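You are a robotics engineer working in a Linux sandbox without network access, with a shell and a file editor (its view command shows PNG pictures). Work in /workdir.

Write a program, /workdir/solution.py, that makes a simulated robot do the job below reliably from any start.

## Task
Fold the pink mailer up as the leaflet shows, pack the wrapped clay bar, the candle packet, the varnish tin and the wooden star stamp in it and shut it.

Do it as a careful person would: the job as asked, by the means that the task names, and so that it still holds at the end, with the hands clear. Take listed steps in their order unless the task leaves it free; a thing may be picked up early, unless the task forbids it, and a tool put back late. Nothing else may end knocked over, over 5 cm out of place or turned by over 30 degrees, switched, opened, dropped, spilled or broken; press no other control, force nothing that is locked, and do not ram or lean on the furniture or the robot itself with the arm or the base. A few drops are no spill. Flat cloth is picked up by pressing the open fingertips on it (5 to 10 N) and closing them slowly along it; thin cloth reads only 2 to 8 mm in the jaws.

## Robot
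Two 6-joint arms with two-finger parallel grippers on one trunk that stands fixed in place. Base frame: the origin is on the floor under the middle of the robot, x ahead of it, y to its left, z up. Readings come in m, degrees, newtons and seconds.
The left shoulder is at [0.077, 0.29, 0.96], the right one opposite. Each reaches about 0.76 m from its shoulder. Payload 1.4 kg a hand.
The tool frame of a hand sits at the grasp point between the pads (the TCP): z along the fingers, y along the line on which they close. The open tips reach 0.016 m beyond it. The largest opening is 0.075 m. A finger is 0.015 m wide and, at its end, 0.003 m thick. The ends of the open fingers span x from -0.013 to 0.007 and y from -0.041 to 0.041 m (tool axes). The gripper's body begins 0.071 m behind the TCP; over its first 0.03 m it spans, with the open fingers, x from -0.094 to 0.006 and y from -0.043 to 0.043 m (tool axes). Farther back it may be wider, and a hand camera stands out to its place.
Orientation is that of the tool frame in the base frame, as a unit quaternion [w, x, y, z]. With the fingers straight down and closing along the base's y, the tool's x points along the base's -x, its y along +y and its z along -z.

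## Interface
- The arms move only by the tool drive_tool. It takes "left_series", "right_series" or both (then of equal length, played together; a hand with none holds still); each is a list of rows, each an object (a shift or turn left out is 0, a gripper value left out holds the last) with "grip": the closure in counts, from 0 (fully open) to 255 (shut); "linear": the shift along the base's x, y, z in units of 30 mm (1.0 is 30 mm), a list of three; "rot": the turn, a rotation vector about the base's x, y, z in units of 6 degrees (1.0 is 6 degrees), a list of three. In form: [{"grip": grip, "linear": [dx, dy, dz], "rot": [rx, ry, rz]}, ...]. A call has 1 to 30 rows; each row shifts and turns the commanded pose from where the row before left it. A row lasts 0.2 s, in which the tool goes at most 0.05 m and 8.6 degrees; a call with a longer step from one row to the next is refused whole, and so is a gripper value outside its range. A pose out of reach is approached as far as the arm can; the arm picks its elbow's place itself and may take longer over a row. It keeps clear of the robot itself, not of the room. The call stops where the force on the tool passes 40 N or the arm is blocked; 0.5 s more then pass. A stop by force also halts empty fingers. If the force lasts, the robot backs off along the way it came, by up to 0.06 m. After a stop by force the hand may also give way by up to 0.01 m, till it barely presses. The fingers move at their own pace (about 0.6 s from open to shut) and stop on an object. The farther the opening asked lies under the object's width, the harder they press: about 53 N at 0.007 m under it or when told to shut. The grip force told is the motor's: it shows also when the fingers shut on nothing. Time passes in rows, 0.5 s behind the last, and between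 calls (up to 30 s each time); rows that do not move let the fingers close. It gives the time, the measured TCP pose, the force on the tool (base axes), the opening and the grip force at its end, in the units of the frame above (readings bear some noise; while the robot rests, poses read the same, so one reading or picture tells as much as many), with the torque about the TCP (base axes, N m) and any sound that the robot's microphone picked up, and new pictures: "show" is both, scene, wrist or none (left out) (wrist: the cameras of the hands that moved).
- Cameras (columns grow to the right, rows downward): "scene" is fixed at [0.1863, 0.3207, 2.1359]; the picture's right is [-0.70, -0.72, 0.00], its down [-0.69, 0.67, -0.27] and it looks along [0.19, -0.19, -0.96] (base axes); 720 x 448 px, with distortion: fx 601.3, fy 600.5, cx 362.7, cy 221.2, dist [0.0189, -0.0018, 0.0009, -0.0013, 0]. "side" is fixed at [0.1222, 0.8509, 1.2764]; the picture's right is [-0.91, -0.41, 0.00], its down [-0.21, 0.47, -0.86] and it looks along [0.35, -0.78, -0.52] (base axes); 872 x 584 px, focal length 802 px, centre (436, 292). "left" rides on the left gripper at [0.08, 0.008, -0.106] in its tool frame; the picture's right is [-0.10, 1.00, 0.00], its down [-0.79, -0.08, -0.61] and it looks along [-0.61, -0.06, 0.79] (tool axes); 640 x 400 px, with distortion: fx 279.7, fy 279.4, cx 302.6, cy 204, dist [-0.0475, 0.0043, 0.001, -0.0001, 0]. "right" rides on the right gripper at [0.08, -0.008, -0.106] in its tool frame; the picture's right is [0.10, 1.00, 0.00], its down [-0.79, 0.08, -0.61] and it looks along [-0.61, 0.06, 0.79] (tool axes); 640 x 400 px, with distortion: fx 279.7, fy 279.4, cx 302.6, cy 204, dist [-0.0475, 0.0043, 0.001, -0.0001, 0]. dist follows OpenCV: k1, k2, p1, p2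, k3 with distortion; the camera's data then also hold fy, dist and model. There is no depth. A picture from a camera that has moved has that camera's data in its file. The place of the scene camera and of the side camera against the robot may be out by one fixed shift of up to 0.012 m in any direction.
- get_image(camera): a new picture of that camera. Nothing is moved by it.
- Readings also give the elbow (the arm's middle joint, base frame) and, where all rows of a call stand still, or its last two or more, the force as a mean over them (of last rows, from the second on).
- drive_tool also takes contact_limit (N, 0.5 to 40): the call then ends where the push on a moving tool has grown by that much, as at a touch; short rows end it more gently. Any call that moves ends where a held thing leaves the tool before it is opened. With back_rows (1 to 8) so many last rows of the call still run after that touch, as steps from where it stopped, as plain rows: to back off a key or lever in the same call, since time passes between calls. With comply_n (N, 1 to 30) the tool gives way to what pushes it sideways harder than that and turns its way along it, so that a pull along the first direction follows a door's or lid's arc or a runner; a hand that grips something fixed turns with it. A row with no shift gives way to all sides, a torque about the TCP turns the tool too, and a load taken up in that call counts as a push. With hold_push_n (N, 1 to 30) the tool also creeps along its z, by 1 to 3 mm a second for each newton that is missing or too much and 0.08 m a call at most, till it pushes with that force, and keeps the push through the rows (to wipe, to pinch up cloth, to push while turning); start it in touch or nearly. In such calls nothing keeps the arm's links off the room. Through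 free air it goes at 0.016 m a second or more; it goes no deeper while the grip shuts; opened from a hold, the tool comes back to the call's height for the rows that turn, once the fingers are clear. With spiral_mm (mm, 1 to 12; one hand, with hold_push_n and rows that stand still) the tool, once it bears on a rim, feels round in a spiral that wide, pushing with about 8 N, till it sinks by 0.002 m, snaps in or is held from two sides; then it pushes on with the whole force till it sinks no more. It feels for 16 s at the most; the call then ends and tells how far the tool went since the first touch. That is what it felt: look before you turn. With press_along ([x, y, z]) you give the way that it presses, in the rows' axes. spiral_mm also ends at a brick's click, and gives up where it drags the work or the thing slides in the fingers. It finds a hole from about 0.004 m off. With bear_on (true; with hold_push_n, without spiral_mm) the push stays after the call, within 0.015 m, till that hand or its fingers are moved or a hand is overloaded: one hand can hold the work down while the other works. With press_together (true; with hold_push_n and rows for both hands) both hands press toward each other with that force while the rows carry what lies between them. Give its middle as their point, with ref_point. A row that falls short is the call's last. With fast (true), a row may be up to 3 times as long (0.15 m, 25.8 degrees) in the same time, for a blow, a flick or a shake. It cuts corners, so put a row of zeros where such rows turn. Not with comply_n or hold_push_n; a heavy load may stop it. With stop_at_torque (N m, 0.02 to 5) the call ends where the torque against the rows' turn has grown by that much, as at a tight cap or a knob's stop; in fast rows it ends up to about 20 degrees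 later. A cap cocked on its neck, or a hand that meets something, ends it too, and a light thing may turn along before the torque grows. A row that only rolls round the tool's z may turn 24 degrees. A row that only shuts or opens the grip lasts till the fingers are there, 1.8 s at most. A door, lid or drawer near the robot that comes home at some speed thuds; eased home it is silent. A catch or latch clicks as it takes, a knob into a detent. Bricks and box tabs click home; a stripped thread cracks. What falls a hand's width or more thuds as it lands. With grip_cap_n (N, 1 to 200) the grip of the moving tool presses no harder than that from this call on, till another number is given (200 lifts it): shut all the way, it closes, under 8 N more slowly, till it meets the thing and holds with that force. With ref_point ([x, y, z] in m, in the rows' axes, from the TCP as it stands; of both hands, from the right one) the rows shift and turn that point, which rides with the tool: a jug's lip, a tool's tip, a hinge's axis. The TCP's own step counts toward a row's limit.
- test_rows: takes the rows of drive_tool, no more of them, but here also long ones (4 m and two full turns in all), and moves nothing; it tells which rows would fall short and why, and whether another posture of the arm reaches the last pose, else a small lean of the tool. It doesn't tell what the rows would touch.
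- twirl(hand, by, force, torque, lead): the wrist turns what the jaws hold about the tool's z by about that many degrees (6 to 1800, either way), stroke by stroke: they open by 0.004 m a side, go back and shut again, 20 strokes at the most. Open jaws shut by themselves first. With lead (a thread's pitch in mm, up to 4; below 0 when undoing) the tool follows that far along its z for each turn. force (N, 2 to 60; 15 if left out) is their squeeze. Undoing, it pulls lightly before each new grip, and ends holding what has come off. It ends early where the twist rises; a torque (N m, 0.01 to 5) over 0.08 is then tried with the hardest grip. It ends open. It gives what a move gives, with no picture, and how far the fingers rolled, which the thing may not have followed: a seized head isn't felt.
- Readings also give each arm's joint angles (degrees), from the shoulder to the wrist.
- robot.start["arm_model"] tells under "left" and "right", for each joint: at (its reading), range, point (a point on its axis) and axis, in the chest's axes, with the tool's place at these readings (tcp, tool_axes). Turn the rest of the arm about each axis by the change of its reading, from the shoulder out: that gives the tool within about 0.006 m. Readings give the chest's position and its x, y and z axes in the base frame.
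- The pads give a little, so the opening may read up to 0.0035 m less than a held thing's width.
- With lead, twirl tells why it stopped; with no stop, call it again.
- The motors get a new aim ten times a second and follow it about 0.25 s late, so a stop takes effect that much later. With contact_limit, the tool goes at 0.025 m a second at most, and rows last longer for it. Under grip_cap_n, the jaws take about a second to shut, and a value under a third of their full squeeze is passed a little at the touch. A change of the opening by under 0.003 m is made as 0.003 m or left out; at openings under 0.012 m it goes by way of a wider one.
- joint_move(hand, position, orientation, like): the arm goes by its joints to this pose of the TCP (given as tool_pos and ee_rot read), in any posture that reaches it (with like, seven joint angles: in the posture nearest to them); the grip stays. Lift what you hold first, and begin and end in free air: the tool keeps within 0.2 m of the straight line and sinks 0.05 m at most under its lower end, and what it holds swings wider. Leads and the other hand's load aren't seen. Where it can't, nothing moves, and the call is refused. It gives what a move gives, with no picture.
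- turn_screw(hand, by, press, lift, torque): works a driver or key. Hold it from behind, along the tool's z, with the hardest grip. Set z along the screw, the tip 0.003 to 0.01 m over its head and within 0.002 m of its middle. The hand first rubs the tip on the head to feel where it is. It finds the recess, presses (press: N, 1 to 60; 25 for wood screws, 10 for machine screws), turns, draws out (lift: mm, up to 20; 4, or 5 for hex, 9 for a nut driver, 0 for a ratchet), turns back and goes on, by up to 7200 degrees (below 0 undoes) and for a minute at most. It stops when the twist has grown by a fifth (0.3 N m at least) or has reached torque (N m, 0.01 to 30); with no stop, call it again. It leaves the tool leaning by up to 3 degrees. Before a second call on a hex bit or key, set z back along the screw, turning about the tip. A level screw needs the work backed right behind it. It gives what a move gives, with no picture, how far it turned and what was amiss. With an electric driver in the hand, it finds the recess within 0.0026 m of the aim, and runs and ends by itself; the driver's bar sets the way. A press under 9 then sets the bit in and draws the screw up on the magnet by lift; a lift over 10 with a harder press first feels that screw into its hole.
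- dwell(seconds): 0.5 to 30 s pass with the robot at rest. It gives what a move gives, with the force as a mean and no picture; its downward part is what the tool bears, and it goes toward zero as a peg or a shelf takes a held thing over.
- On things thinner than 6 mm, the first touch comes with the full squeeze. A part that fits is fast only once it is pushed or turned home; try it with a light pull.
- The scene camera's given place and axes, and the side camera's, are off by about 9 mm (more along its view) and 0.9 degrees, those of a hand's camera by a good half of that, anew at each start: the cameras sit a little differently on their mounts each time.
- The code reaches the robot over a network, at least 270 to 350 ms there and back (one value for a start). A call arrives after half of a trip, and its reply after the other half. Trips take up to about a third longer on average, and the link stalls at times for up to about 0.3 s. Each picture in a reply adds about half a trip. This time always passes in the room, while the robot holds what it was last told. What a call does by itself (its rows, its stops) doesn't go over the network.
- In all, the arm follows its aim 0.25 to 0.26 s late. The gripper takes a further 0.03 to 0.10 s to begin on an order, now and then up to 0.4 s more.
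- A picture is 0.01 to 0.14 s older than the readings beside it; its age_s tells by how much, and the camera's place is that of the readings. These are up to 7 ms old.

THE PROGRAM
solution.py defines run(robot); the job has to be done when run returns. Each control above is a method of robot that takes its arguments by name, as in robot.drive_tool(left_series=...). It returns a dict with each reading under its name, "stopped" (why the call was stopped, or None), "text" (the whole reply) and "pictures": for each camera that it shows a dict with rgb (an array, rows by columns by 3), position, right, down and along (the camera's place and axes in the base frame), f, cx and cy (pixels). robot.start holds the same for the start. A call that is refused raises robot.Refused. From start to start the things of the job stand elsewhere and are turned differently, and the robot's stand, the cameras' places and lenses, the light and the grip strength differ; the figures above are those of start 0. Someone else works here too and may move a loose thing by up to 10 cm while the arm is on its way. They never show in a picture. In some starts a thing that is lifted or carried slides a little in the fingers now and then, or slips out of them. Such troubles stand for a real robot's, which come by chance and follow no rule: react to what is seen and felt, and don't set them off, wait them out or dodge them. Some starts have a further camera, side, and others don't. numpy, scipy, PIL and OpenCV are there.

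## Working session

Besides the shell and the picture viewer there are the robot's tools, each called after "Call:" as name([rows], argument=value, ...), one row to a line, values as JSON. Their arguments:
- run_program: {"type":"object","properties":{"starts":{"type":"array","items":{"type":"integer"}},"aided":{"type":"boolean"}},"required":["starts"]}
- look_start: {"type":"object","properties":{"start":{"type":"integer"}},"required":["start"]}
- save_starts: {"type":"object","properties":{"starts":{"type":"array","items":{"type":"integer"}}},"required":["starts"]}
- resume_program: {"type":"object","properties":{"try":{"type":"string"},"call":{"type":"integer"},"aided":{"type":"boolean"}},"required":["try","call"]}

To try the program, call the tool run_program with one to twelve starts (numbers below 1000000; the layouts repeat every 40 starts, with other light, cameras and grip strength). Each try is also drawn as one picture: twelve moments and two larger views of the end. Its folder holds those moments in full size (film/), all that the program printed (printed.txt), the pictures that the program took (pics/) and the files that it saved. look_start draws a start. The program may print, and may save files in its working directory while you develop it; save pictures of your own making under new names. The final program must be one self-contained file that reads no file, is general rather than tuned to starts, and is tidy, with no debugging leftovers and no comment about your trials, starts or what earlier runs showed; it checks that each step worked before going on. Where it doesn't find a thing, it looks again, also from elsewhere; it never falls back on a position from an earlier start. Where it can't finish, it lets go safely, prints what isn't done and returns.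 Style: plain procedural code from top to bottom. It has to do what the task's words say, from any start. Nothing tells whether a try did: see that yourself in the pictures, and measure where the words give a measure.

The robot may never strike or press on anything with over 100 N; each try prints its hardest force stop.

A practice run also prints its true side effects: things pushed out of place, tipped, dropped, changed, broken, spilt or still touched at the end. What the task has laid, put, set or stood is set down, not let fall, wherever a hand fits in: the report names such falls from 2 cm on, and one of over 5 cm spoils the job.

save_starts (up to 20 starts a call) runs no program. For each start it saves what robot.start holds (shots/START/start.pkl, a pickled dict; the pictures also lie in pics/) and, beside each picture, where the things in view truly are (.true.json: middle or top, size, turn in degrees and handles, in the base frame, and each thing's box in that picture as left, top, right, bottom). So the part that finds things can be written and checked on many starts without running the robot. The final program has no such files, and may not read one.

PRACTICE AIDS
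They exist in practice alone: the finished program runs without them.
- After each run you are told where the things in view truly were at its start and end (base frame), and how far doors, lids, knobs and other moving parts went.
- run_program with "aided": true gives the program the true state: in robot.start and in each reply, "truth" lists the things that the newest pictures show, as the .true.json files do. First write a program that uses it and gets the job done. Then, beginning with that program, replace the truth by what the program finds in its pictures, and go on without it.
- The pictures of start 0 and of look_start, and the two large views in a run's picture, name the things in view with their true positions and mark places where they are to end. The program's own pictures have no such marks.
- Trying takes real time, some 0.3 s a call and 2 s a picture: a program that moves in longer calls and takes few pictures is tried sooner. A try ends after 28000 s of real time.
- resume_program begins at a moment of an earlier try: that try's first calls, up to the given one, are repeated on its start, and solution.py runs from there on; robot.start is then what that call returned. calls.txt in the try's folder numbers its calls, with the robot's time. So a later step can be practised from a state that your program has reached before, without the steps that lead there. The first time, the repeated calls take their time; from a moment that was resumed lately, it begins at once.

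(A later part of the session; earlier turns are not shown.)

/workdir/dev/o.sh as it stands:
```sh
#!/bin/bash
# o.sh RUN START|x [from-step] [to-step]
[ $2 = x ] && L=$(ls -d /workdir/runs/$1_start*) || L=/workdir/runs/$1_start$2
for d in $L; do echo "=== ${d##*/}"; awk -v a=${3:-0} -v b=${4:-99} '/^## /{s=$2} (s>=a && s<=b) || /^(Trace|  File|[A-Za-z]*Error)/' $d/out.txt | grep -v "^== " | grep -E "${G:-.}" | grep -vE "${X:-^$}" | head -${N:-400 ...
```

Call:
run_program(starts=[203,204,209,224,232,234,212,213,214,215,216,217], aided=true)

```text
start 203: the program ran to its end; ended at 1296 s after 676 calls; force stops 0; side effects: none; picture: runs/098_start203/film.png
truly, at the start (base frame, m): pink mailer middle [0.378, -0.062, 0.741], turned -104.0 degrees; wrapped clay bar middle [0.477, 0.336, 0.749], turned 65.0 degrees; pink mailer inside top [0.382, -0.063, 0.743], turned -104.0 degrees; candle packet middle [0.522, 0.149, 0.749], turned -167.0 degrees; varnish tin middle [0.474, -0.356, 0.749], turned 78.0 degrees; wooden star stamp middle [0.252, -0.297, 0.749], turned 94.0 degrees; pink mailer right wall top middle [0.339, -0.213, 0.741], turned to 0.0 degrees (shut 90.0, open 0.0); pink mailer right inner wall middle [0.331, -0.244, 0.741], turned to 0.0 degrees (shut 90.0, open 0.0); pink mailer right outer wall middle [0.347, -0.181, 0.741], turned to -0.0 degrees (shut 90.0, open 0.0); pink mailer left front ear middle [0.325, 0.07, 0.741], turned to -0.0 degrees (shut 90.0, open 0.0); pink mailer right front ear middle [0.267, -0.152, 0.741], turned to -0.0 degrees (shut 90.0, open 0.0); pink mailer right back ear middle [0.431, -0.195, 0.741], turned to 0.0 degrees (shut 90.0, open 0.0); pink mailer left wall top middle [0.417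, 0.089, 0.741], turned to 0.0 degrees (shut 90.0, open 0.0); pink mailer left inner wall middle [0.425, 0.12, 0.741], turned to 0.0 degrees (shut 90.0, open 0.0); pink mailer left outer wall middle [0.409, 0.057, 0.741], turned to -0.0 degrees (shut 90.0, open 0.0); pink mailer front wall middle [0.295, -0.041, 0.741], turned to 0.0 degrees (shut 90.0, open 0.0)
truly, at the end (base frame, m): pink mailer middle [0.446, -0.008, 0.741], turned -70.0 degrees; wrapped clay bar middle [0.455, 0.031, 0.752], turned 111.0 degrees; pink mailer inside top [0.45, -0.006, 0.743], turned -70.0 degrees; candle packet middle [0.418, 0.012, 0.752], turned -76.0 degrees; varnish tin middle [0.482, -0.041, 0.752], turned 100.0 degrees; wooden star stamp middle [0.437, -0.059, 0.752], turned -159.0 degrees
truly, parts that move: pink mailer right wall top turns from 90 (shut) to 0 (open) degrees: 0 at the start, 0 to 99.5 on the way, 88.6 at the end; pink mailer right inner wall turns from 90 (shut) to 0 (open) degrees: 0 at the start, 0 to 106.6 on the way, 90.7 at the end; pink mailer right outer wall turns from 90 (shut) to 0 (open) degrees: -0 at the start, -0 to 90.4 on the way, 89.5 at the end; pink mailer left front ear turns from 90 (shut) to 0 (open) degrees: -0 at the start, -11 to 172 on the way, 89.5 at the end; pink mailer right front ear turns from 90 (shut) to 0 (open) degrees: -0 at the start, -11 to 172 on the way, 89.5 at the end; pink mailer right back ear turns from 90 (shut) to 0 (open) degrees: 0 at the start, -0.7 to 147.4 on the way, 89.5 at the end; pink mailer left wall top turns from 90 (shut) to 0 (open) degrees: 0 at the start, 0 to 99.2 on the way, 88.6 at the end; pink mailer left inner wall turns from 90 (shut) to 0 (open) degrees: 0 at the start, 0 to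 106.3 on the way, 90.7 at the end

start 204: the program ran to its end; ended at 1195 s after 631 calls; force stops 0; side effects: none; picture: runs/098_start204/film.png
truly, at the start (base frame, m): pink mailer middle [0.41, -0.037, 0.741], turned 64.0 degrees; wrapped clay bar middle [0.353, 0.265, 0.749], turned 21.0 degrees; pink mailer inside top [0.406, -0.035, 0.743], turned 64.0 degrees; candle packet middle [0.61, 0.219, 0.749], turned 9.0 degrees; varnish tin middle [0.341, -0.347, 0.749], turned -115.0 degrees; wooden star stamp middle [0.435, -0.264, 0.749], turned -101.0 degrees; pink mailer left back ear middle [0.283, -0.102, 0.741], turned to 0.0 degrees (shut 90.0, open 0.0); pink mailer left wall top middle [0.34, -0.176, 0.741], turned to 0.0 degrees (shut 90.0, open 0.0); pink mailer left outer wall middle [0.355, -0.147, 0.741], turned to -0.0 degrees (shut 90.0, open 0.0); pink mailer left inner wall middle [0.326, -0.205, 0.741], turned to 0.0 degrees (shut 90.0, open 0.0); pink mailer right lid wing middle [0.303, 0.133, 0.741], turned to 0.0 degrees (shut 90.0, open 0.0); pink mailer left lid wing middle [0.21, -0.053, 0.741], turned to 0.0 degrees (shut 90.0, open 0.0); pink mailer right back ear middle [0.385, 0.104, 0.741], turned to 0.0 degrees (shut 90.0, open 0.0); pink mailer left front ear middle [0.434, -0.177, 0.741], turned to -0.0 degrees (shut 90.0, open 0.0); pink mailer lid middle [0.257, 0.039, 0.741], turned to -0.0 degrees (shut 90.0, open 0.0); pink mailer back wall middle [0.333, 0.002, 0.741], turned to -0.0 degrees (shut 90.0, open 0.0)
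truly, at the end (base frame, m): pink mailer middle [0.435, 0.005, 0.741], turned -67.0 degrees; wrapped clay bar middle [0.443, 0.041, 0.752], turned 113.0 degrees; pink mailer inside top [0.438, 0.007, 0.743], turned -67.0 degrees; candle packet middle [0.401, 0.023, 0.752], turned 104.0 degrees; varnish tin middle [0.474, -0.026, 0.752], turned -77.0 degrees; wooden star stamp middle [0.426, -0.047, 0.752], turned 23.0 degrees
truly, parts that move: pink mailer left back ear turns from 90 (shut) to 0 (open) degrees: 0 at the start, -7.7 to 150 on the way, 89.5 at the end; pink mailer left wall top turns from 90 (shut) to 0 (open) degrees: 0 at the start, 0 to 99.3 on the way, 88.5 at the end; pink mailer left outer wall turns from 90 (shut) to 0 (open) degrees: -0 at the start, -0 to 90.4 on the way, 89.5 at the end; pink mailer left inner wall turns from 90 (shut) to 0 (open) degrees: 0 at the start, 0 to 106.6 on the way, 90.8 at the end; pink mailer right lid wing turns from 90 (shut) to 0 (open) degrees: 0 at the start, 0 to 172 on the way, 99.5 at the end; pink mailer left lid wing turns from 90 (shut) to 0 (open) degrees: 0 at the start, 0 to 172 on the way, 103.3 at the end; pink mailer right back ear turns from 90 (shut) to 0 (open) degrees: 0 at the start, -0.7 to 149.8 on the way, 89.5 at the end; pink mailer left front ear turns from 90 (shut) to 0 (open) degrees: -0 at the start, -19.1 to 172 on the way, 89.5 at the end

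start 209: the program ran to its end; ended at 1411 s after 720 calls; force stops 1, the hardest at 40 N; side effects: none; picture: runs/098_start209/film.png
truly, at the start (base frame, m): pink mailer middle [0.398, -0.099, 0.741], turned -6.0 degrees; wrapped clay bar middle [0.494, 0.312, 0.749], turned 29.0 degrees; pink mailer inside top [0.399, -0.095, 0.743], turned -6.0 degrees; candle packet middle [0.519, 0.442, 0.749], turned 27.0 degrees; varnish tin middle [0.36, -0.276, 0.749], turned -77.0 degrees; wooden star stamp middle [0.628, -0.272, 0.749], turned -130.0 degrees; pink mailer left lid wing middle [0.312, 0.082, 0.741], turned to 0.0 degrees (shut 90.0, open 0.0); pink mailer lid middle [0.415, 0.071, 0.741], turned to -0.0 degrees (shut 90.0, open 0.0); pink mailer left back ear middle [0.293, -0.003, 0.741], turned to 0.0 degrees (shut 90.0, open 0.0); pink mailer tuck flap middle [0.424, 0.151, 0.741], turned to -0.0 degrees (shut 90.0, open 0.0); pink mailer back wall middle [0.407, -0.013, 0.741], turned to -0.0 degrees (shut 90.0, open 0.0); pink mailer left outer wall middle [0.276, -0.087, 0.741], turned to -0.0 degrees (shut 90.0, open 0.0); pink mailer left wall top middle [0.243, -0.083, 0.741], turned to -0.0 degrees (shut 90.0, open 0.0); pink mailer right lid wing middle [0.519, 0.061, 0.741], turned to 0.0 degrees (shut 90.0, open 0.0); pink mailer left inner wall middle [0.211, -0.08, 0.741], turned to -0.0 degrees (shut 90.0, open 0.0); pink mailer right back ear middle [0.521, -0.026, 0.741], turned to 0.0 degrees (shut 90.0, open 0.0)
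truly, at the end (base frame, m): pink mailer middle [0.421, -0.012, 0.741], turned -69.0 degrees; wrapped clay bar middle [0.432, 0.025, 0.752], turned 110.0 degrees; pink mailer inside top [0.424, -0.01, 0.743], turned -69.0 degrees; candle packet middle [0.387, 0.007, 0.752], turned 104.0 degrees; varnish tin middle [0.456, -0.044, 0.752], turned -17.0 degrees; wooden star stamp middle [0.409, -0.061, 0.752], turned -160.0 degrees; roller hand crank middle [0.394, 0.739, 0.761], turned -82.0 degrees
truly, parts that move: pink mailer left lid wing turns from 90 (shut) to 0 (open) degrees: 0 at the start, 0 to 172 on the way, 103.2 at the end; pink mailer lid turns from 90 (shut) to 0 (open) degrees: -0 at the start, -59.3 to 91.5 on the way, 91.4 at the end; pink mailer left back ear turns from 90 (shut) to 0 (open) degrees: 0 at the start, -6.6 to 151.9 on the way, 89.5 at the end; pink mailer tuck flap turns from 90 (shut) to 0 (open) degrees: -0 at the start, -3.5 to 134.9 on the way, 88.1 at the end; pink mailer back wall turns from 90 (shut) to 0 (open) degrees: -0 at the start, -0 to 140.4 on the way, 90.9 at the end; pink mailer left outer wall turns from 90 (shut) to 0 (open) degrees: -0 at the start, -0 to 90.4 on the way, 89.5 at the end; pink mailer left wall top turns from 90 (shut) to 0 (open) degrees: -0 at the start, -0.1 to 99.5 on the way, 88.2 at the end; pink mailer right lid wing turns from 90 (shut) to 0 (open) degrees: 0 at the start, 0 to 172 on the way, 100.1 at the end

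start 224: the program ran to its end; ended at 1283 s after 675 calls; force stops 0; side effects: none; picture: runs/098_start224/film.png
truly, at the start (base frame, m): pink mailer middle [0.294, -0.054, 0.741], turned -72.0 degrees; wrapped clay bar middle [0.468, 0.155, 0.749], turned 5.0 degrees; pink mailer inside top [0.298, -0.052, 0.743], turned -72.0 degrees; candle packet middle [0.313, 0.243, 0.749], turned -18.0 degrees; varnish tin middle [0.263, -0.362, 0.749], turned -39.0 degrees; wooden star stamp middle [0.411, -0.451, 0.749], turned 145.0 degrees; pink mailer left outer wall middle [0.257, 0.064, 0.741], turned to 0.0 degrees (shut 90.0, open 0.0); pink mailer right wall top middle [0.341, -0.202, 0.742], turned to 0.0 degrees (shut 90.0, open 0.0); pink mailer right inner wall middle [0.351, -0.233, 0.742], turned to 0.0 degrees (shut 90.0, open 0.0); pink mailer right outer wall middle [0.331, -0.171, 0.741], turned to 0.0 degrees (shut 90.0, open 0.0); pink mailer left wall top middle [0.247, 0.095, 0.741], turned to -0.0 degrees (shut 90.0, open 0.0); pink mailer left inner wall middle [0.237, 0.126, 0.741], turned to -0.0 degrees (shut 90.0, open 0.0); pink mailer left back ear middle [0.34, 0.081, 0.742], turned to 0.0 degrees (shut 90.0, open 0.0); pink mailer right front ear middle [0.248, -0.189, 0.741], turned to -0.0 degrees (shut 90.0, open 0.0); pink mailer left front ear middle [0.178, 0.03, 0.741], turned to -0.0 degrees (shut 90.0, open 0.0); pink mailer right back ear middle [0.409, -0.137, 0.742], turned to -0.0 degrees (shut 90.0, open 0.0)
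truly, at the end (base frame, m): pink mailer middle [0.418, -0.001, 0.741], turned -68.0 degrees; wrapped clay bar middle [0.426, 0.036, 0.752], turned 113.0 degrees; pink mailer inside top [0.422, 0.0, 0.743], turned -68.0 degrees; candle packet middle [0.381, 0.019, 0.752], turned 113.0 degrees; varnish tin middle [0.456, -0.034, 0.752], turned 59.0 degrees; wooden star stamp middle [0.407, -0.054, 0.752], turned -158.0 degrees
truly, parts that move: pink mailer left outer wall turns from 90 (shut) to 0 (open) degrees: 0 at the start, 0 to 90.4 on the way, 89.5 at the end; pink mailer right wall top turns from 90 (shut) to 0 (open) degrees: 0 at the start, -0.1 to 99.1 on the way, 89.6 at the end; pink mailer right inner wall turns from 90 (shut) to 0 (open) degrees: 0 at the start, 0 to 104.3 on the way, 89.7 at the end; pink mailer right outer wall turns from 90 (shut) to 0 (open) degrees: 0 at the start, 0 to 90.4 on the way, 89.5 at the end; pink mailer left wall top turns from 90 (shut) to 0 (open) degrees: -0 at the start, -0 to 99.6 on the way, 88.4 at the end; pink mailer left inner wall turns from 90 (shut) to 0 (open) degrees: -0 at the start, -0 to 110.5 on the way, 90.9 at the end; pink mailer left back ear turns from 90 (shut) to 0 (open) degrees: 0 at the start, -1.4 to 156.6 on the way, 89.5 at the end; pink mailer right front ear turns from 90 (shut) to 0 (open) degrees: -0 at the start, -10.3 to 172 on the way, 89.5 at the end

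start 232: the program ran to its end; ended at 1219 s after 633 calls; force stops 0; side effects: none; picture: runs/098_start232/film.png
truly, at the start (base frame, m): pink mailer middle [0.361, -0.179, 0.741], turned -6.0 degrees; wrapped clay bar middle [0.277, 0.112, 0.749], turned 166.0 degrees; pink mailer inside top [0.361, -0.175, 0.743], turned -6.0 degrees; candle packet middle [0.369, 0.177, 0.749], turned 19.0 degrees; varnish tin middle [0.287, -0.373, 0.749], turned 93.0 degrees; wooden star stamp middle [0.392, -0.37, 0.749], turned -113.0 degrees; pink mailer left lid wing middle [0.277, 0.002, 0.741], turned to 0.0 degrees (shut 90.0, open 0.0); pink mailer lid middle [0.38, -0.01, 0.741], turned to -0.0 degrees (shut 90.0, open 0.0); pink mailer left back ear middle [0.256, -0.083, 0.741], turned to 0.0 degrees (shut 90.0, open 0.0); pink mailer tuck flap middle [0.388, 0.07, 0.741], turned to -0.0 degrees (shut 90.0, open 0.0); pink mailer back wall middle [0.37, -0.094, 0.741], turned to -0.0 degrees (shut 90.0, open 0.0); pink mailer left front ear middle [0.237, -0.251, 0.741], turned to -0.0 degrees (shut 90.0, open 0.0); pink mailer front wall middle [0.351, -0.265, 0.741], turned to 0.0 degrees (shut 90.0, open 0.0); pink mailer left outer wall middle [0.239, -0.166, 0.741], turned to -0.0 degrees (shut 90.0, open 0.0); pink mailer left wall top middle [0.206, -0.162, 0.741], turned to 0.0 degrees (shut 90.0, open 0.0); pink mailer right lid wing middle [0.483, -0.021, 0.741], turned to 0.0 degrees (shut 90.0, open 0.0)
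truly, at the end (base frame, m): pink mailer middle [0.422, -0.007, 0.741], turned -68.0 degrees; wrapped clay bar middle [0.43, 0.031, 0.752], turned 112.0 degrees; pink mailer inside top [0.426, -0.006, 0.743], turned -68.0 degrees; candle packet middle [0.386, 0.014, 0.752], turned 112.0 degrees; varnish tin middle [0.456, -0.04, 0.752], turned 179.0 degrees; wooden star stamp middle [0.413, -0.059, 0.752], turned -69.0 degrees; pink mailer left wall top middle [0.389, 0.076, 0.801], turned to 88.4 degrees (shut 90.0, open 0.0)
truly, parts that move: pink mailer left lid wing turns from 90 (shut) to 0 (open) degrees: 0 at the start, 0 to 172 on the way, 103.2 at the end; pink mailer lid turns from 90 (shut) to 0 (open) degrees: -0 at the start, -61.1 to 91.5 on the way, 91.5 at the end; pink mailer left back ear turns from 90 (shut) to 0 (open) degrees: 0 at the start, -0.7 to 145.8 on the way, 89.5 at the end; pink mailer tuck flap turns from 90 (shut) to 0 (open) degrees: -0 at the start, -4.6 to 128.3 on the way, 88.1 at the end; pink mailer back wall turns from 90 (shut) to 0 (open) degrees: -0 at the start, -0 to 141 on the way, 90.9 at the end; pink mailer left front ear turns from 90 (shut) to 0 (open) degrees: -0 at the start, -10.5 to 172 on the way, 89.5 at the end; pink mailer front wall turns from 90 (shut) to 0 (open) degrees: 0 at the start, 0 to 142.1 on the way, 89.4 at the end; pink mailer left outer wall turns from 90 (shut) to 0 (open) degrees: -0 at the start, -0 to 90.4 on the way, 89.5 at the end

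start 234: the program ran to its end; ended at 1372 s after 697 calls; force stops 0; side effects: none; picture: runs/098_start234/film.png
truly, at the start (base frame, m): pink mailer middle [0.398, -0.14, 0.741], turned 112.0 degrees; wrapped clay bar middle [0.228, 0.063, 0.749], turned 17.0 degrees; pink mailer inside top [0.394, -0.141, 0.743], turned 112.0 degrees; candle packet middle [0.425, 0.251, 0.749], turned 96.0 degrees; varnish tin middle [0.399, -0.43, 0.749], turned 113.0 degrees; wooden star stamp middle [0.258, -0.416, 0.749], turned 106.0 degrees; pink mailer left lid wing middle [0.277, -0.299, 0.741], turned to 0.0 degrees (shut 90.0, open 0.0); pink mailer right inner wall middle [0.328, 0.035, 0.741], turned to 0.0 degrees (shut 90.0, open 0.0); pink mailer right wall top middle [0.34, 0.005, 0.741], turned to 0.0 degrees (shut 90.0, open 0.0); pink mailer lid middle [0.239, -0.203, 0.741], turned to -0.0 degrees (shut 90.0, open 0.0); pink mailer left back ear middle [0.362, -0.278, 0.741], turned to 0.0 degrees (shut 90.0, open 0.0); pink mailer right back ear middle [0.277, -0.064, 0.741], turned to 0.0 degrees (shut 90.0, open 0.0); pink mailer right outer wall middle [0.352, -0.026, 0.741], turned to -0.0 degrees (shut 90.0, open 0.0); pink mailer tuck flap middle [0.164, -0.233, 0.741], turned to -0.0 degrees (shut 90.0, open 0.0); pink mailer back wall middle [0.318, -0.172, 0.741], turned to -0.0 degrees (shut 90.0, open 0.0); pink mailer right lid wing middle [0.2, -0.107, 0.741], turned to 0.0 degrees (shut 90.0, open 0.0)
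truly, at the end (base frame, m): pink mailer middle [0.404, 0.003, 0.741], turned -67.0 degrees; wrapped clay bar middle [0.411, 0.039, 0.752], turned -67.0 degrees; pink mailer inside top [0.408, 0.005, 0.743], turned -67.0 degrees; candle packet middle [0.373, 0.02, 0.752], turned 105.0 degrees; varnish tin middle [0.44, -0.029, 0.752], turned 154.0 degrees; wooden star stamp middle [0.395, -0.051, 0.752], turned -156.0 degrees; roller side plate middle [0.46, 0.669, 0.758], turned -90.0 degrees; pink mailer left wall top middle [0.369, 0.086, 0.801], turned to 86.9 degrees (shut 90.0, open 0.0)
truly, parts that move: pink mailer left lid wing turns from 90 (shut) to 0 (open) degrees: 0 at the start, 0 to 172 on the way, 103.2 at the end; pink mailer right inner wall turns from 90 (shut) to 0 (open) degrees: 0 at the start, 0 to 109.3 on the way, 90.9 at the end; pink mailer right wall top turns from 90 (shut) to 0 (open) degrees: 0 at the start, 0 to 99.5 on the way, 88.4 at the end; pink mailer lid turns from 90 (shut) to 0 (open) degrees: -0 at the start, -62.1 to 91.3 on the way, 91.3 at the end; pink mailer left back ear turns from 90 (shut) to 0 (open) degrees: 0 at the start, -9.6 to 152 on the way, 89.5 at the end; pink mailer right back ear turns from 90 (shut) to 0 (open) degrees: 0 at the start, -4.7 to 155.9 on the way, 89.5 at the end; pink mailer right outer wall turns from 90 (shut) to 0 (open) degrees: -0 at the start, -0 to 90.4 on the way, 89.5 at the end; pink mailer tuck flap turns from 90 (shut) to 0 (open) degrees: -0 at the start, -4.8 to 129.3 on the way, 88.3 at the end

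start 212: the program ran to its end; ended at 1394 s after 730 calls; force stops 0; side effects: none; picture: runs/098_start212/film.png
truly, at the start (base frame, m): pink mailer middle [0.52, -0.119, 0.741], turned 159.0 degrees; wrapped clay bar middle [0.536, 0.085, 0.749], turned 160.0 degrees; pink mailer inside top [0.518, -0.123, 0.743], turned 159.0 degrees; candle packet middle [0.701, 0.026, 0.749], turned -157.0 degrees; varnish tin middle [0.576, -0.467, 0.749], turned -168.0 degrees; wooden star stamp middle [0.723, -0.44, 0.749], turned -161.0 degrees; pink mailer right lid wing middle [0.361, -0.242, 0.741], turned to 0.0 degrees (shut 90.0, open 0.0); pink mailer right back ear middle [0.382, -0.157, 0.741], turned to 0.0 degrees (shut 90.0, open 0.0); pink mailer lid middle [0.458, -0.278, 0.741], turned to -0.0 degrees (shut 90.0, open 0.0); pink mailer tuck flap middle [0.429, -0.354, 0.741], turned to -0.0 degrees (shut 90.0, open 0.0); pink mailer back wall middle [0.489, -0.2, 0.741], turned to -0.0 degrees (shut 90.0, open 0.0); pink mailer right wall top middle [0.374, -0.063, 0.741], turned to -0.0 degrees (shut 90.0, open 0.0); pink mailer right outer wall middle [0.405, -0.075, 0.741], turned to -0.0 degrees (shut 90.0, open 0.0); pink mailer right inner wall middle [0.344, -0.051, 0.741], turned to -0.0 degrees (shut 90.0, open 0.0); pink mailer left lid wing middle [0.555, -0.316, 0.741], turned to 0.0 degrees (shut 90.0, open 0.0); pink mailer right front ear middle [0.443, 0.001, 0.741], turned to -0.0 degrees (shut 90.0, open 0.0)
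truly, at the end (base frame, m): pink mailer middle [0.432, -0.004, 0.741], turned -70.0 degrees; wrapped clay bar middle [0.441, 0.034, 0.752], turned -68.0 degrees; pink mailer inside top [0.436, -0.003, 0.743], turned -70.0 degrees; candle packet middle [0.394, 0.018, 0.752], turned -70.0 degrees; varnish tin middle [0.469, -0.037, 0.752], turned -136.0 degrees; wooden star stamp middle [0.422, -0.053, 0.752], turned -161.0 degrees; roller hand crank middle [0.544, 0.538, 0.761], turned -82.0 degrees
truly, parts that move: pink mailer right lid wing turns from 90 (shut) to 0 (open) degrees: 0 at the start, 0 to 172 on the way, 99.8 at the end; pink mailer right back ear turns from 90 (shut) to 0 (open) degrees: 0 at the start, -7.1 to 147.4 on the way, 89.5 at the end; pink mailer lid turns from 90 (shut) to 0 (open) degrees: -0 at the start, -61 to 91.5 on the way, 91.5 at the end; pink mailer tuck flap turns from 90 (shut) to 0 (open) degrees: -0 at the start, -6.4 to 134.3 on the way, 88.1 at the end; pink mailer back wall turns from 90 (shut) to 0 (open) degrees: -0 at the start, -0 to 141 on the way, 90.9 at the end; pink mailer right wall top turns from 90 (shut) to 0 (open) degrees: -0 at the start, -0.1 to 99.5 on the way, 88 at the end; pink mailer right outer wall turns from 90 (shut) to 0 (open) degrees: -0 at the start, -0.2 to 90.4 on the way, 89.5 at the end; pink mailer right inner wall turns from 90 (shut) to 0 (open) degrees: -0 at the start, -0 to 110.8 on the way, 91.3 at the end

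start 213: the program ran to its end; ended at 1482 s after 737 calls; force stops 0; side effects: none; picture: runs/098_start213/film.png
truly, at the start (base frame, m): pink mailer middle [0.466, -0.103, 0.741], turned -84.0 degrees; wrapped clay bar middle [0.591, 0.197, 0.749], turned 14.0 degrees; pink mailer inside top [0.47, -0.103, 0.743], turned -84.0 degrees; candle packet middle [0.428, 0.214, 0.749], turned 76.0 degrees; varnish tin middle [0.506, -0.365, 0.749], turned 58.0 degrees; wooden star stamp middle [0.551, -0.446, 0.749], turned -12.0 degrees; pink mailer right front ear middle [0.393, -0.226, 0.741], turned to -0.0 degrees (shut 90.0, open 0.0); pink mailer front wall middle [0.381, -0.112, 0.741], turned to 0.0 degrees (shut 90.0, open 0.0); pink mailer right outer wall middle [0.478, -0.225, 0.741], turned to -0.0 degrees (shut 90.0, open 0.0); pink mailer right wall top middle [0.482, -0.258, 0.741], turned to 0.0 degrees (shut 90.0, open 0.0); pink mailer right inner wall middle [0.485, -0.29, 0.741], turned to 0.0 degrees (shut 90.0, open 0.0); roller hand crank middle [0.544, 0.638, 0.761], turned -82.0 degrees; pink mailer right back ear middle [0.562, -0.209, 0.741], turned to 0.0 degrees (shut 90.0, open 0.0); pink mailer left front ear middle [0.37, 0.003, 0.741], turned to -0.0 degrees (shut 90.0, open 0.0); pink mailer back wall middle [0.552, -0.094, 0.741], turned to -0.0 degrees (shut 90.0, open 0.0); pink mailer left outer wall middle [0.454, 0.019, 0.741], turned to -0.0 degrees (shut 90.0, open 0.0)
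truly, at the end (base frame, m): pink mailer middle [0.43, -0.001, 0.741], turned -68.0 degrees; wrapped clay bar middle [0.441, 0.037, 0.752], turned 114.0 degrees; pink mailer inside top [0.433, 0.001, 0.743], turned -68.0 degrees; candle packet middle [0.403, 0.02, 0.752], turned 105.0 degrees; varnish tin middle [0.473, -0.03, 0.752], turned 139.0 degrees; wooden star stamp middle [0.42, -0.053, 0.752], turned 24.0 degrees; roller hand crank middle [0.544, 0.638, 0.761], turned -82.0 degrees
truly, parts that move: pink mailer right front ear turns from 90 (shut) to 0 (open) degrees: -0 at the start, -4.4 to 172 on the way, 89.5 at the end; pink mailer front wall turns from 90 (shut) to 0 (open) degrees: 0 at the start, -0.8 to 136.9 on the way, 89.4 at the end; pink mailer right outer wall turns from 90 (shut) to 0 (open) degrees: -0 at the start, -0 to 90.4 on the way, 89.5 at the end; pink mailer right wall top turns from 90 (shut) to 0 (open) degrees: 0 at the start, -0.1 to 99.3 on the way, 88.3 at the end; pink mailer right inner wall turns from 90 (shut) to 0 (open) degrees: 0 at the start, 0 to 109.2 on the way, 91 at the end; pink mailer right back ear turns from 90 (shut) to 0 (open) degrees: 0 at the start, -2.7 to 146.2 on the way, 89.5 at the end; pink mailer left front ear turns from 90 (shut) to 0 (open) degrees: -0 at the start, -4.4 to 172 on the way, 89.5 at the end; pink mailer back wall turns from 90 (shut) to 0 (open) degrees: -0 at the start, -0 to 141.7 on the way, 90.9 at the end

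start 214: the program ran to its end; ended at 1334 s after 701 calls; force stops 0; side effects: none; picture: runs/098_start214/film.png
truly, at the start (base frame, m): pink mailer middle [0.384, 0.127, 0.741], turned -173.0 degrees; wrapped clay bar middle [0.264, 0.26, 0.749], turned -75.0 degrees; pink mailer inside top [0.385, 0.123, 0.743], turned -173.0 degrees; candle packet middle [0.317, 0.373, 0.749], turned 96.0 degrees; varnish tin middle [0.326, -0.214, 0.749], turned -162.0 degrees; wooden star stamp middle [0.247, -0.155, 0.749], turned -35.0 degrees; pink mailer right lid wing middle [0.302, -0.056, 0.741], turned to 0.0 degrees (shut 90.0, open 0.0); pink mailer front wall middle [0.374, 0.212, 0.741], turned to 0.0 degrees (shut 90.0, open 0.0); pink mailer right front ear middle [0.26, 0.197, 0.741], turned to -0.0 degrees (shut 90.0, open 0.0); pink mailer right back ear middle [0.28, 0.029, 0.741], turned to 0.0 degrees (shut 90.0, open 0.0); pink mailer right outer wall middle [0.262, 0.112, 0.741], turned to -0.0 degrees (shut 90.0, open 0.0); pink mailer lid middle [0.405, -0.042, 0.741], turned to -0.0 degrees (shut 90.0, open 0.0); pink mailer right wall top middle [0.229, 0.108, 0.741], turned to -0.0 degrees (shut 90.0, open 0.0); pink mailer back wall middle [0.394, 0.041, 0.741], turned to -0.0 degrees (shut 90.0, open 0.0); pink mailer tuck flap middle [0.414, -0.123, 0.741], turned to -0.0 degrees (shut 90.0, open 0.0); pink mailer left front ear middle [0.488, 0.225, 0.741], turned to -0.0 degrees (shut 90.0, open 0.0)
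truly, at the end (base frame, m): pink mailer middle [0.423, -0.001, 0.741], turned -70.0 degrees; wrapped clay bar middle [0.431, 0.034, 0.752], turned 109.0 degrees; pink mailer inside top [0.427, 0.001, 0.743], turned -70.0 degrees; candle packet middle [0.389, 0.018, 0.752], turned 105.0 degrees; varnish tin middle [0.458, -0.035, 0.752], turned -112.0 degrees; wooden star stamp middle [0.41, -0.051, 0.752], turned 20.0 degrees; roller hand crank middle [0.394, 0.739, 0.761], turned -82.0 degrees
truly, parts that move: pink mailer right lid wing turns from 90 (shut) to 0 (open) degrees: 0 at the start, 0 to 172 on the way, 99.9 at the end; pink mailer front wall turns from 90 (shut) to 0 (open) degrees: 0 at the start, -0.9 to 138.1 on the way, 89.4 at the end; pink mailer right front ear turns from 90 (shut) to 0 (open) degrees: -0 at the start, -6.7 to 172 on the way, 89.5 at the end; pink mailer right back ear turns from 90 (shut) to 0 (open) degrees: 0 at the start, -7.5 to 149.8 on the way, 89.5 at the end; pink mailer right outer wall turns from 90 (shut) to 0 (open) degrees: -0 at the start, -0 to 90.4 on the way, 89.5 at the end; pink mailer lid turns from 90 (shut) to 0 (open) degrees: -0 at the start, -61.3 to 91.5 on the way, 91.5 at the end; pink mailer right wall top turns from 90 (shut) to 0 (open) degrees: -0 at the start, -0 to 99.4 on the way, 89.1 at the end; pink mailer back wall turns from 90 (shut) to 0 (open) degrees: -0 at the start, -0 to 141.2 on the way, 90.9 at the end

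start 215: the program ran to its end; ended at 1328 s after 682 calls; force stops 0; side effects: none; picture: runs/098_start215/film.png
truly, at the start (base frame, m): pink mailer middle [0.39, -0.274, 0.741], turned 24.0 degrees; wrapped clay bar middle [0.324, 0.112, 0.749], turned 21.0 degrees; pink mailer inside top [0.388, -0.271, 0.743], turned 24.0 degrees; candle packet middle [0.575, 0.046, 0.749], turned 67.0 degrees; varnish tin middle [0.375, -0.479, 0.749], turned -137.0 degrees; wooden star stamp middle [0.279, -0.484, 0.749], turned -40.0 degrees; pink mailer tuck flap middle [0.289, -0.044, 0.741], turned to -0.0 degrees (shut 90.0, open 0.0); pink mailer lid middle [0.321, -0.118, 0.741], turned to -0.0 degrees (shut 90.0, open 0.0); pink mailer left lid wing middle [0.226, -0.159, 0.741], turned to 0.0 degrees (shut 90.0, open 0.0); pink mailer right lid wing middle [0.416, -0.076, 0.741], turned to 0.0 degrees (shut 90.0, open 0.0); pink mailer left wall top middle [0.247, -0.337, 0.741], turned to -0.0 degrees (shut 90.0, open 0.0); pink mailer back wall middle [0.355, -0.195, 0.741], turned to -0.0 degrees (shut 90.0, open 0.0); pink mailer left outer wall middle [0.277, -0.324, 0.741], turned to -0.0 degrees (shut 90.0, open 0.0); pink mailer left inner wall middle [0.218, -0.35, 0.741], turned to 0.0 degrees (shut 90.0, open 0.0); pink mailer left front ear middle [0.319, -0.398, 0.741], turned to -0.0 degrees (shut 90.0, open 0.0); pink mailer left back ear middle [0.251, -0.243, 0.741], turned to 0.0 degrees (shut 90.0, open 0.0)
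truly, at the end (base frame, m): pink mailer middle [0.432, -0.009, 0.741], turned -70.0 degrees; wrapped clay bar middle [0.44, 0.028, 0.752], turned 110.0 degrees; pink mailer inside top [0.436, -0.007, 0.743], turned -70.0 degrees; candle packet middle [0.399, 0.011, 0.752], turned 107.0 degrees; varnish tin middle [0.466, -0.043, 0.752], turned -83.0 degrees; wooden star stamp middle [0.419, -0.063, 0.752], turned 111.0 degrees; roller side plate middle [0.51, 0.569, 0.758], turned -90.0 degrees; cheek rest middle [0.51, 0.565, 0.746], turned -90.0 degrees
truly, parts that move: pink mailer tuck flap turns from 90 (shut) to 0 (open) degrees: -0 at the start, -5 to 133.9 on the way, 88.1 at the end; pink mailer lid turns from 90 (shut) to 0 (open) degrees: -0 at the start, -60 to 91.5 on the way, 91.5 at the end; pink mailer left lid wing turns from 90 (shut) to 0 (open) degrees: 0 at the start, 0 to 172 on the way, 103.3 at the end; pink mailer right lid wing turns from 90 (shut) to 0 (open) degrees: 0 at the start, 0 to 172 on the way, 99.9 at the end; pink mailer left wall top turns from 90 (shut) to 0 (open) degrees: -0 at the start, -0 to 99.5 on the way, 88.8 at the end; pink mailer back wall turns from 90 (shut) to 0 (open) degrees: -0 at the start, -0 to 140.3 on the way, 90.9 at the end; pink mailer left outer wall turns from 90 (shut) to 0 (open) degrees: -0 at the start, -0 to 90.4 on the way, 89.5 at the end; pink mailer left inner wall turns from 90 (shut) to 0 (open) degrees: 0 at the start, 0 to 106.5 on the way, 90.5 at the end

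start 216: the program ran to its end; ended at 1269 s after 649 calls; force stops 1, the hardest at 40 N; side effects: none; picture: runs/098_start216/film.png
truly, at the start (base frame, m): pink mailer middle [0.418, -0.123, 0.741], turned -82.0 degrees; wrapped clay bar middle [0.364, 0.184, 0.749], turned -121.0 degrees; pink mailer inside top [0.422, -0.122, 0.743], turned -82.0 degrees; candle packet middle [0.508, 0.237, 0.749], turned -62.0 degrees; varnish tin middle [0.553, -0.482, 0.749], turned 60.0 degrees; wooden star stamp middle [0.491, -0.379, 0.749], turned -142.0 degrees; pink mailer left inner wall middle [0.393, 0.064, 0.741], turned to 0.0 degrees (shut 90.0, open 0.0); pink mailer left wall top middle [0.397, 0.032, 0.741], turned to 0.0 degrees (shut 90.0, open 0.0); pink mailer left front ear middle [0.318, -0.02, 0.741], turned to -0.0 degrees (shut 90.0, open 0.0); pink mailer left outer wall middle [0.401, -0.001, 0.741], turned to -0.0 degrees (shut 90.0, open 0.0); pink mailer left back ear middle [0.486, 0.002, 0.741], turned to 0.0 degrees (shut 90.0, open 0.0); pink mailer front wall middle [0.333, -0.134, 0.741], turned to 0.0 degrees (shut 90.0, open 0.0); pink mailer back wall middle [0.503, -0.111, 0.741], turned to -0.0 degrees (shut 90.0, open 0.0); pink mailer left lid wing middle [0.574, 0.003, 0.741], turned to 0.0 degrees (shut 90.0, open 0.0); pink mailer lid middle [0.587, -0.1, 0.741], turned to -0.0 degrees (shut 90.0, open 0.0); pink mailer right front ear middle [0.349, -0.248, 0.741], turned to -0.0 degrees (shut 90.0, open 0.0)
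truly, at the end (base frame, m): pink mailer middle [0.422, 0.001, 0.741], turned -68.0 degrees; wrapped clay bar middle [0.428, 0.037, 0.752], turned -67.0 degrees; pink mailer inside top [0.426, 0.002, 0.743], turned -68.0 degrees; candle packet middle [0.387, 0.02, 0.752], turned 105.0 degrees; varnish tin middle [0.454, -0.033, 0.752], turned 99.0 degrees; wooden star stamp middle [0.41, -0.05, 0.752], turned -68.0 degrees; roller hand crank middle [0.494, 0.588, 0.761], turned -82.0 degrees
truly, parts that move: pink mailer left inner wall turns from 90 (shut) to 0 (open) degrees: 0 at the start, 0 to 106 on the way, 90.5 at the end; pink mailer left wall top turns from 90 (shut) to 0 (open) degrees: 0 at the start, 0 to 99.4 on the way, 88.8 at the end; pink mailer left front ear turns from 90 (shut) to 0 (open) degrees: -0 at the start, -10.2 to 172 on the way, 89.5 at the end; pink mailer left outer wall turns from 90 (shut) to 0 (open) degrees: -0 at the start, -0 to 90.4 on the way, 89.5 at the end; pink mailer left back ear turns from 90 (shut) to 0 (open) degrees: 0 at the start, -1.9 to 145.7 on the way, 89.5 at the end; pink mailer front wall turns from 90 (shut) to 0 (open) degrees: 0 at the start, -0.4 to 139.7 on the way, 89.4 at the end; pink mailer back wall turns from 90 (shut) to 0 (open) degrees: -0 at the start, -0 to 141.5 on the way, 90.9 at the end; pink mailer left lid wing turns from 90 (shut) to 0 (open) degrees: 0 at the start, 0 to 172 on the way, 103.2 at the end

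start 217: the program ran to its end; ended at 1293 s after 644 calls; force stops 1, the hardest at 40 N; side effects: none; picture: runs/098_start217/film.png
truly, at the start (base frame, m): pink mailer middle [0.313, -0.055, 0.741], turned -79.0 degrees; wrapped clay bar middle [0.426, 0.222, 0.749], turned -68.0 degrees; pink mailer inside top [0.317, -0.054, 0.743], turned -79.0 degrees; candle packet middle [0.516, 0.188, 0.749], turned -52.0 degrees; varnish tin middle [0.483, -0.236, 0.749], turned 69.0 degrees; wooden star stamp middle [0.417, -0.368, 0.749], turned -144.0 degrees; pink mailer right outer wall middle [0.337, -0.176, 0.741], turned to -0.0 degrees (shut 90.0, open 0.0); pink mailer right front ear middle [0.252, -0.184, 0.741], turned to -0.0 degrees (shut 90.0, open 0.0); pink mailer right wall top middle [0.343, -0.208, 0.741], turned to 0.0 degrees (shut 90.0, open 0.0); pink mailer front wall middle [0.229, -0.072, 0.741], turned to 0.0 degrees (shut 90.0, open 0.0); pink mailer right inner wall middle [0.349, -0.239, 0.741], turned to 0.0 degrees (shut 90.0, open 0.0); pink mailer right back ear middle [0.418, -0.151, 0.741], turned to 0.0 degrees (shut 90.0, open 0.0); pink mailer back wall middle [0.397, -0.038, 0.741], turned to -0.0 degrees (shut 90.0, open 0.0); pink mailer right lid wing middle [0.501, -0.123, 0.741], turned to 0.0 degrees (shut 90.0, open 0.0); pink mailer left front ear middle [0.207, 0.041, 0.741], turned to -0.0 degrees (shut 90.0, open 0.0); pink mailer left outer wall middle [0.289, 0.066, 0.741], turned to -0.0 degrees (shut 90.0, open 0.0)
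truly, at the end (base frame, m): pink mailer middle [0.433, -0.01, 0.741], turned -71.0 degrees; wrapped clay bar middle [0.443, 0.026, 0.752], turned 109.0 degrees; pink mailer inside top [0.437, -0.009, 0.743], turned -71.0 degrees; candle packet middle [0.402, 0.01, 0.752], turned 105.0 degrees; varnish tin middle [0.468, -0.045, 0.752], turned 124.0 degrees; wooden star stamp middle [0.419, -0.061, 0.752], turned -70.0 degrees; roller hand crank middle [0.394, 0.639, 0.761], turned -82.0 degrees; roller side plate middle [0.51, 0.669, 0.758], turned -90.0 degrees; cheek rest middle [0.51, 0.665, 0.746], turned -90.0 degrees
truly, parts that move: pink mailer right outer wall turns from 90 (shut) to 0 (open) degrees: -0 at the start, -0 to 90.5 on the way, 89.5 at the end; pink mailer right front ear turns from 90 (shut) to 0 (open) degrees: -0 at the start, -9.6 to 172 on the way, 89.5 at the end; pink mailer right wall top turns from 90 (shut) to 0 (open) degrees: 0 at the start, 0 to 99 on the way, 87.9 at the end; pink mailer front wall turns from 90 (shut) to 0 (open) degrees: 0 at the start, 0 to 139.5 on the way, 89.4 at the end; pink mailer right inner wall turns from 90 (shut) to 0 (open) degrees: 0 at the start, 0 to 108.7 on the way, 91.4 at the end; pink mailer right back ear turns from 90 (shut) to 0 (open) degrees: 0 at the start, -1.6 to 152.8 on the way, 89.5 at the end; pink mailer back wall turns from 90 (shut) to 0 (open) degrees: -0 at the start, -0 to 141.1 on the way, 90.9 at the end; pink mailer right lid wing turns from 90 (shut) to 0 (open) degrees: 0 at the start, 0 to 172 on the way, 99.9 at the end
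```

```bash
cd /workdir; cp tmp/solution_097.py solution.py; G="Setback|   at|Not done|folded, packed|stopped|Trace|Error|passed its" W=200 dev/o.sh 098 x
```

```text
=== 098_start203
Setback: the jaws have missed the candle packet
 at clear_away:2175>park:1359>pick_up:1299
Setback: the left ears and flap have not stayed
 at fold_ears:1808
The mailer is folded, packed and shut.
=== 098_start204
The mailer is folded, packed and shut.
=== 098_start209
Setback: a pose that the job needs is out of reach
 at clear_away:2175>park:1359>pick_up:1293><genexpr>:255>leg_length:234>plan_leg:228
 ! 373 drive_tool stopped in row 2 (left hand): the force on the tool passed its limit at 40 N 
 ! 415 drive_tool stopped in row 6 (left hand): the held thing left the tool
Setback: the jaws have missed the varnish tin
 at pack:2200>put_in:1374>pick_up:1299
 ! 588 drive_tool stopped in row 6 (right hand): the arm was blocked
Setback: a move was cut short: stopped in row 6 (right hand): the arm was blocked
 at fold_lid_flaps:2037>bend_tuck:1993>cut_short:323
The mailer is folded, packed and shut.
=== 098_start212
Setback: the back wall is not held upright
 at lock_side:1934
Setback: the jaws have missed the varnish tin
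 at pack:2200>put_in:1374>pick_up:1299
 ! 690 drive_tool stopped in row 4 (right hand): the held thing left the tool
 ! 691 drive_tool stopped in row 4 (right hand): the held thing left the tool
The mailer is folded, packed and shut.
=== 098_start213
Setback: the candle packet has slipped out of the jaws
 at clear_away:2175>park:1360>carry:1315
Setback: the left wing has slipped off the finger
 at fold_lid_flaps:2042>fold_wing:2022
The mailer is folded, packed and shut.
=== 098_start214
 ! 78 drive_tool stopped in row 5 (left hand): the held thing left the tool
Setback: the clay bar has slipped out of the jaws
 at clear_away:2175>park:1360>carry:1315
Setback: the jaws have missed the star stamp
 at clear_away:2175>park:1359>pick_up:1299
 ! 414 drive_tool stopped in row 6 (left hand): the held thing left the tool
 ! 662 drive_tool stopped in row 3 (right hand): the held thing left the tool
 ! 674 drive_tool stopped in row 3 (right hand): the held thing left the tool
The mailer is folded, packed and shut.
=== 098_start215
Setback: a finger has landed on the candle packet
 at clear_away:2175>park:1359>pick_up:1295
Setback: a finger has landed on the candle packet
 at clear_away:2175>park:1359>pick_up:1295
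 ! 394 drive_tool stopped in row 3 (right hand): the held thing left the tool
 ! 436 drive_tool stopped in row 6 (left hand): the held thing left the tool
The mailer is folded, packed and shut.
=== 098_start216
 ! 411 drive_tool heard: click, click stopped in row 9 (left hand): the force on the tool passed its limit at 40 N 
 ! 622 drive_tool stopped in row 3 (right hand): the held thing left the tool
The mailer is folded, packed and shut.
=== 098_start217
 ! 332 drive_tool stopped in row 2 (left hand): the force on the tool passed its limit at 40 N 
 ! 395 drive_tool stopped in row 6 (left hand): the held thing left the tool
The mailer is folded, packed and shut.
=== 098_start224
Setback: the back wall is not held upright
 at lock_side:1934
The mailer is folded, packed and shut.
=== 098_start232
 ! 598 drive_tool stopped in row 4 (right hand): the held thing left the tool
The mailer is folded, packed and shut.
=== 098_start234
Setback: the back wall is not held upright
 at lock_side:1934
The mailer is folded, packed and shut.
```

```bash
cd /workdir; cat dev/o.sh; W=210 dev/o.sh 098 203 7 9 | cut -c1-210
```

```text
#!/bin/bash
# o.sh RUN START|x [from-step] [to-step]
[ $2 = x ] && L=$(ls -d /workdir/runs/$1_start*) || L=/workdir/runs/$1_start$2
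for d in $L; do echo "=== ${d##*/}"; awk -v a=${3:-0} -v b=${4:-99} '/^## /{s=$2} (s>=a && s<=b) || /^(Trace|  File|[A-Za-z]*Error)/' $d/out.txt | grep -v "^== " | grep -E "${G:-.}" | grep -vE "${X:-^$}" | head -${N:-400} | sed -E 's/ +/ /g; s/\[ /[/g; s/; the commanded pose.*//; s/\(the readings.*//; s/\. /  /g; s/\.\]/]/g; s/ +/ /g; s/ t0 / /' | cut -c1-${W:-200}; done
=== 098_start203
## 7 fold_ears left
[243] unmoved -668 [-1.8 2.8 0 ]
[245] pinch front wall |l [-50 -60 25] e[-1 -1 0] F[0 1 -3] w2.2 | 
[255] unmoved -604 [2.2 -2.1 0 ]
[257] pinch front wall |r [50 -59 25] e[0 0 0] F[1 0 0] w2.2 | 
[265] inspect v12 err[-2.6 2.6 -0.4] || [427.8 -2 -89.6] F=80 B=63 LFE=-4 RFE=-4
[269] ear |l [-55 -49 31] e[3 -7 2] F[3 -2 -5] w0.0 | dM[-3 -3 0] F=80 B=63 LFE=172 RFE=-4
[275] ear |l [-63 59 33] e[-5 4 0] F[7 9 -10] w0.0 | dM[-3 -3 0] F=80 B=47 LID=-28 LFE=92 LBE=142 RFE=-4
[280] nudge |l [-80 65 29] e[-4 0 -1] F[4 -2 -1] w0.0 | dM[-3 -2 0] t1 F=81 B=92 LFE=92 LBE=76 RFE=-4
[287] raised |l [-93 1 94] e[0 1 2] F[5 2 -1] w0.0 |r [55 -60 23] e[4 -1 -2] F[0 -1 -10] w2.2 | dM[-7 -4 1] F=80 LFE=92 LBE=86 LO=83 LT=6 LI=5 RFE=-4
[292] inspect v13 err[-3.3 0.8 0.1] || [428.9 -5.9 -90.6] F=80 B=66 LFE=92 RFE=-4
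Setback: the left ears and flap have not stayed
 at fold_ears:1808
[293] setback |l [-136 -78 165] e[-3 -2 -3] F[0 0 3] w75.0 |r [49 -60 23] e[3 -1 -2] F[0 -1 -11] w2.2 | dM[-1 -3 0] F=80 B=66 LFE=92 RFE=-4
[305] inspect v14 err[-0.6 1.3 0.4] LBE-9 || [428.9 -5.9 -90.6] F=77 B=66 LID=-29 LFE=92 LBE=76 LO=41
[308] unmoved -238 [1.8 -3.4 0 ]
[310] pinch front wall |r [49 -58 26] e[-1 1 1] F[0 0 -1] w2.2 | 
[315] inspect v15 err[-3 1.3 -0.5] || [430.9 -4.9 -89.6] F=81 B=66 LFE=92 RFE=-4
[318] inspect v16 err[-2.3 1.1 -0.5] || [430.9 -4.9 -89.6] F=81 B=66 LFE=92 RFE=-4
## 8 fold_ears right
[326] unmoved -138 [1.4 1.8 0 ]
[328] pinch front wall |l [-57 -59 25] e[1 0 0] F[0 0 0] w2.2 | 
[333] inspect v17 err[-1.5 0.2 -0.3] LBE-9 || [429.9 -4.9 -90.6] F=80 B=65 LFE=92 LBE=76 LO=40 RFE=-4
[337] ear |r [55 -49 31] e[-3 -7 2] F[-2 -2 -3] w0.0 | dM[0 -1 0] F=80 LFE=92 LBE=76 LO=40 RFE=172
[343] ear |r [58 62 37] e[0 6 4] F[-5 6 -8] w0.0 | dM[1 -1 0] F=81 B=46 LFE=92 LO=40 RFE=93 RBE=147
[348] nudge |r [81 66 29] e[5 2 -1] F[-4 -2 -1] w0.0 | dM[1 -1 0] t1 F=82 B=91 LFE=92 LBE=86 LO=36 RFE=93 RBE=78
[355] raised |r [90 -1 94] e[-4 -1 2] F[-2 1 -1] w0.0 |l [-59 -64 22] e[-1 -5 -3] F[0 1 -13] w2.2 | dM[4 -2 -1] F=81 LFE=92 LBE=75 LO=36 RFE=93 RBE=88 RO=87 RT=6 RI=5
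[360] inspect v18 err[-0.8 0.2 -0.3] LBE-9 || [430.8 -0.9 -89.6] F=81 B=68 LFE=92 LBE=75 LO=36 RFE=93
## 9 lock_side left
[365] inspect v19 err[-1 0.6 -0.3] LBE-9 || [430.8 -0.9 -89.6] F=88 B=68 LFE=92 LBE=75 LO=36 RFE=93
[372] light g13.6 |r [91 16 26] e[-1 1 1] F[0 1 -2] w2.5 | 
[376] firm 5 g53.1 |r [90 6 7] e[0 -1 3] F[0 2 -14] w2.2 | dM[-1 -1 0] F=88 LFE=92 LBE=79 LO=32 RFE=91 RBE=91 RO=40
[383] inspect v20 err[-1.6 0.7 0.1] || [430.8 -0.9 -89.6] F=88 B=87 RFE=91 RBE=91 RO=40
[383] back 85.3 | 
[391] over |l [-70 -2 35] e[2 -2 -3] F[-1 -1 1] w46.8 | dM[-1 -3 0] LFE=92 LBE=90 LO=90 LT=99 LI=26 RFE=91 RBE=91 RO=40
[394] roll |l [-82 2 22] e[1 2 4] F[2 3 -14] w24.4 | dM[-1 -3 0] LFE=91 LBE=90 LO=90 LT=98 LI=60 RFE=91 RBE=91 RO=40
[396] shut |l [-89 2 23] e[1 2 5] F[1 1 -7] w8.4 | dM[-1 -3 0] LFE=90 LBE=90 LO=90 LT=74 LI=106 RFE=91 RBE=91 RO=40
[398] light g11.2 |l [-90 2 24] e[1 3 6] F[1 1 -3] w9.0 | 
 ! 399 drive_tool heard: click, click
[400] slide g8.7 |l [-90 1 7] e[1 1 -7] F[-1 -3 7] w9.2 | dM[-1 -3 0] LFE=90 LBE=90 LO=90 LT=86 LI=94 RFE=91 RBE=91 RO=40
[403] seat |l [-88 -4 54] e[1 -3 -7] F[0 -1 -17] w0.0 | dM[0 -3 0] LFE=90 LBE=90 LO=90 LT=90 LI=90 RFE=91 RBE=91 RO=40
[413] inspect v21 err[0.2 2.4 -0.7] || [432 -9.9 -89.6] F=88 B=87 LID=-30 LFE=90 LBE=90 LO=90 LT=89 LI=90
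```

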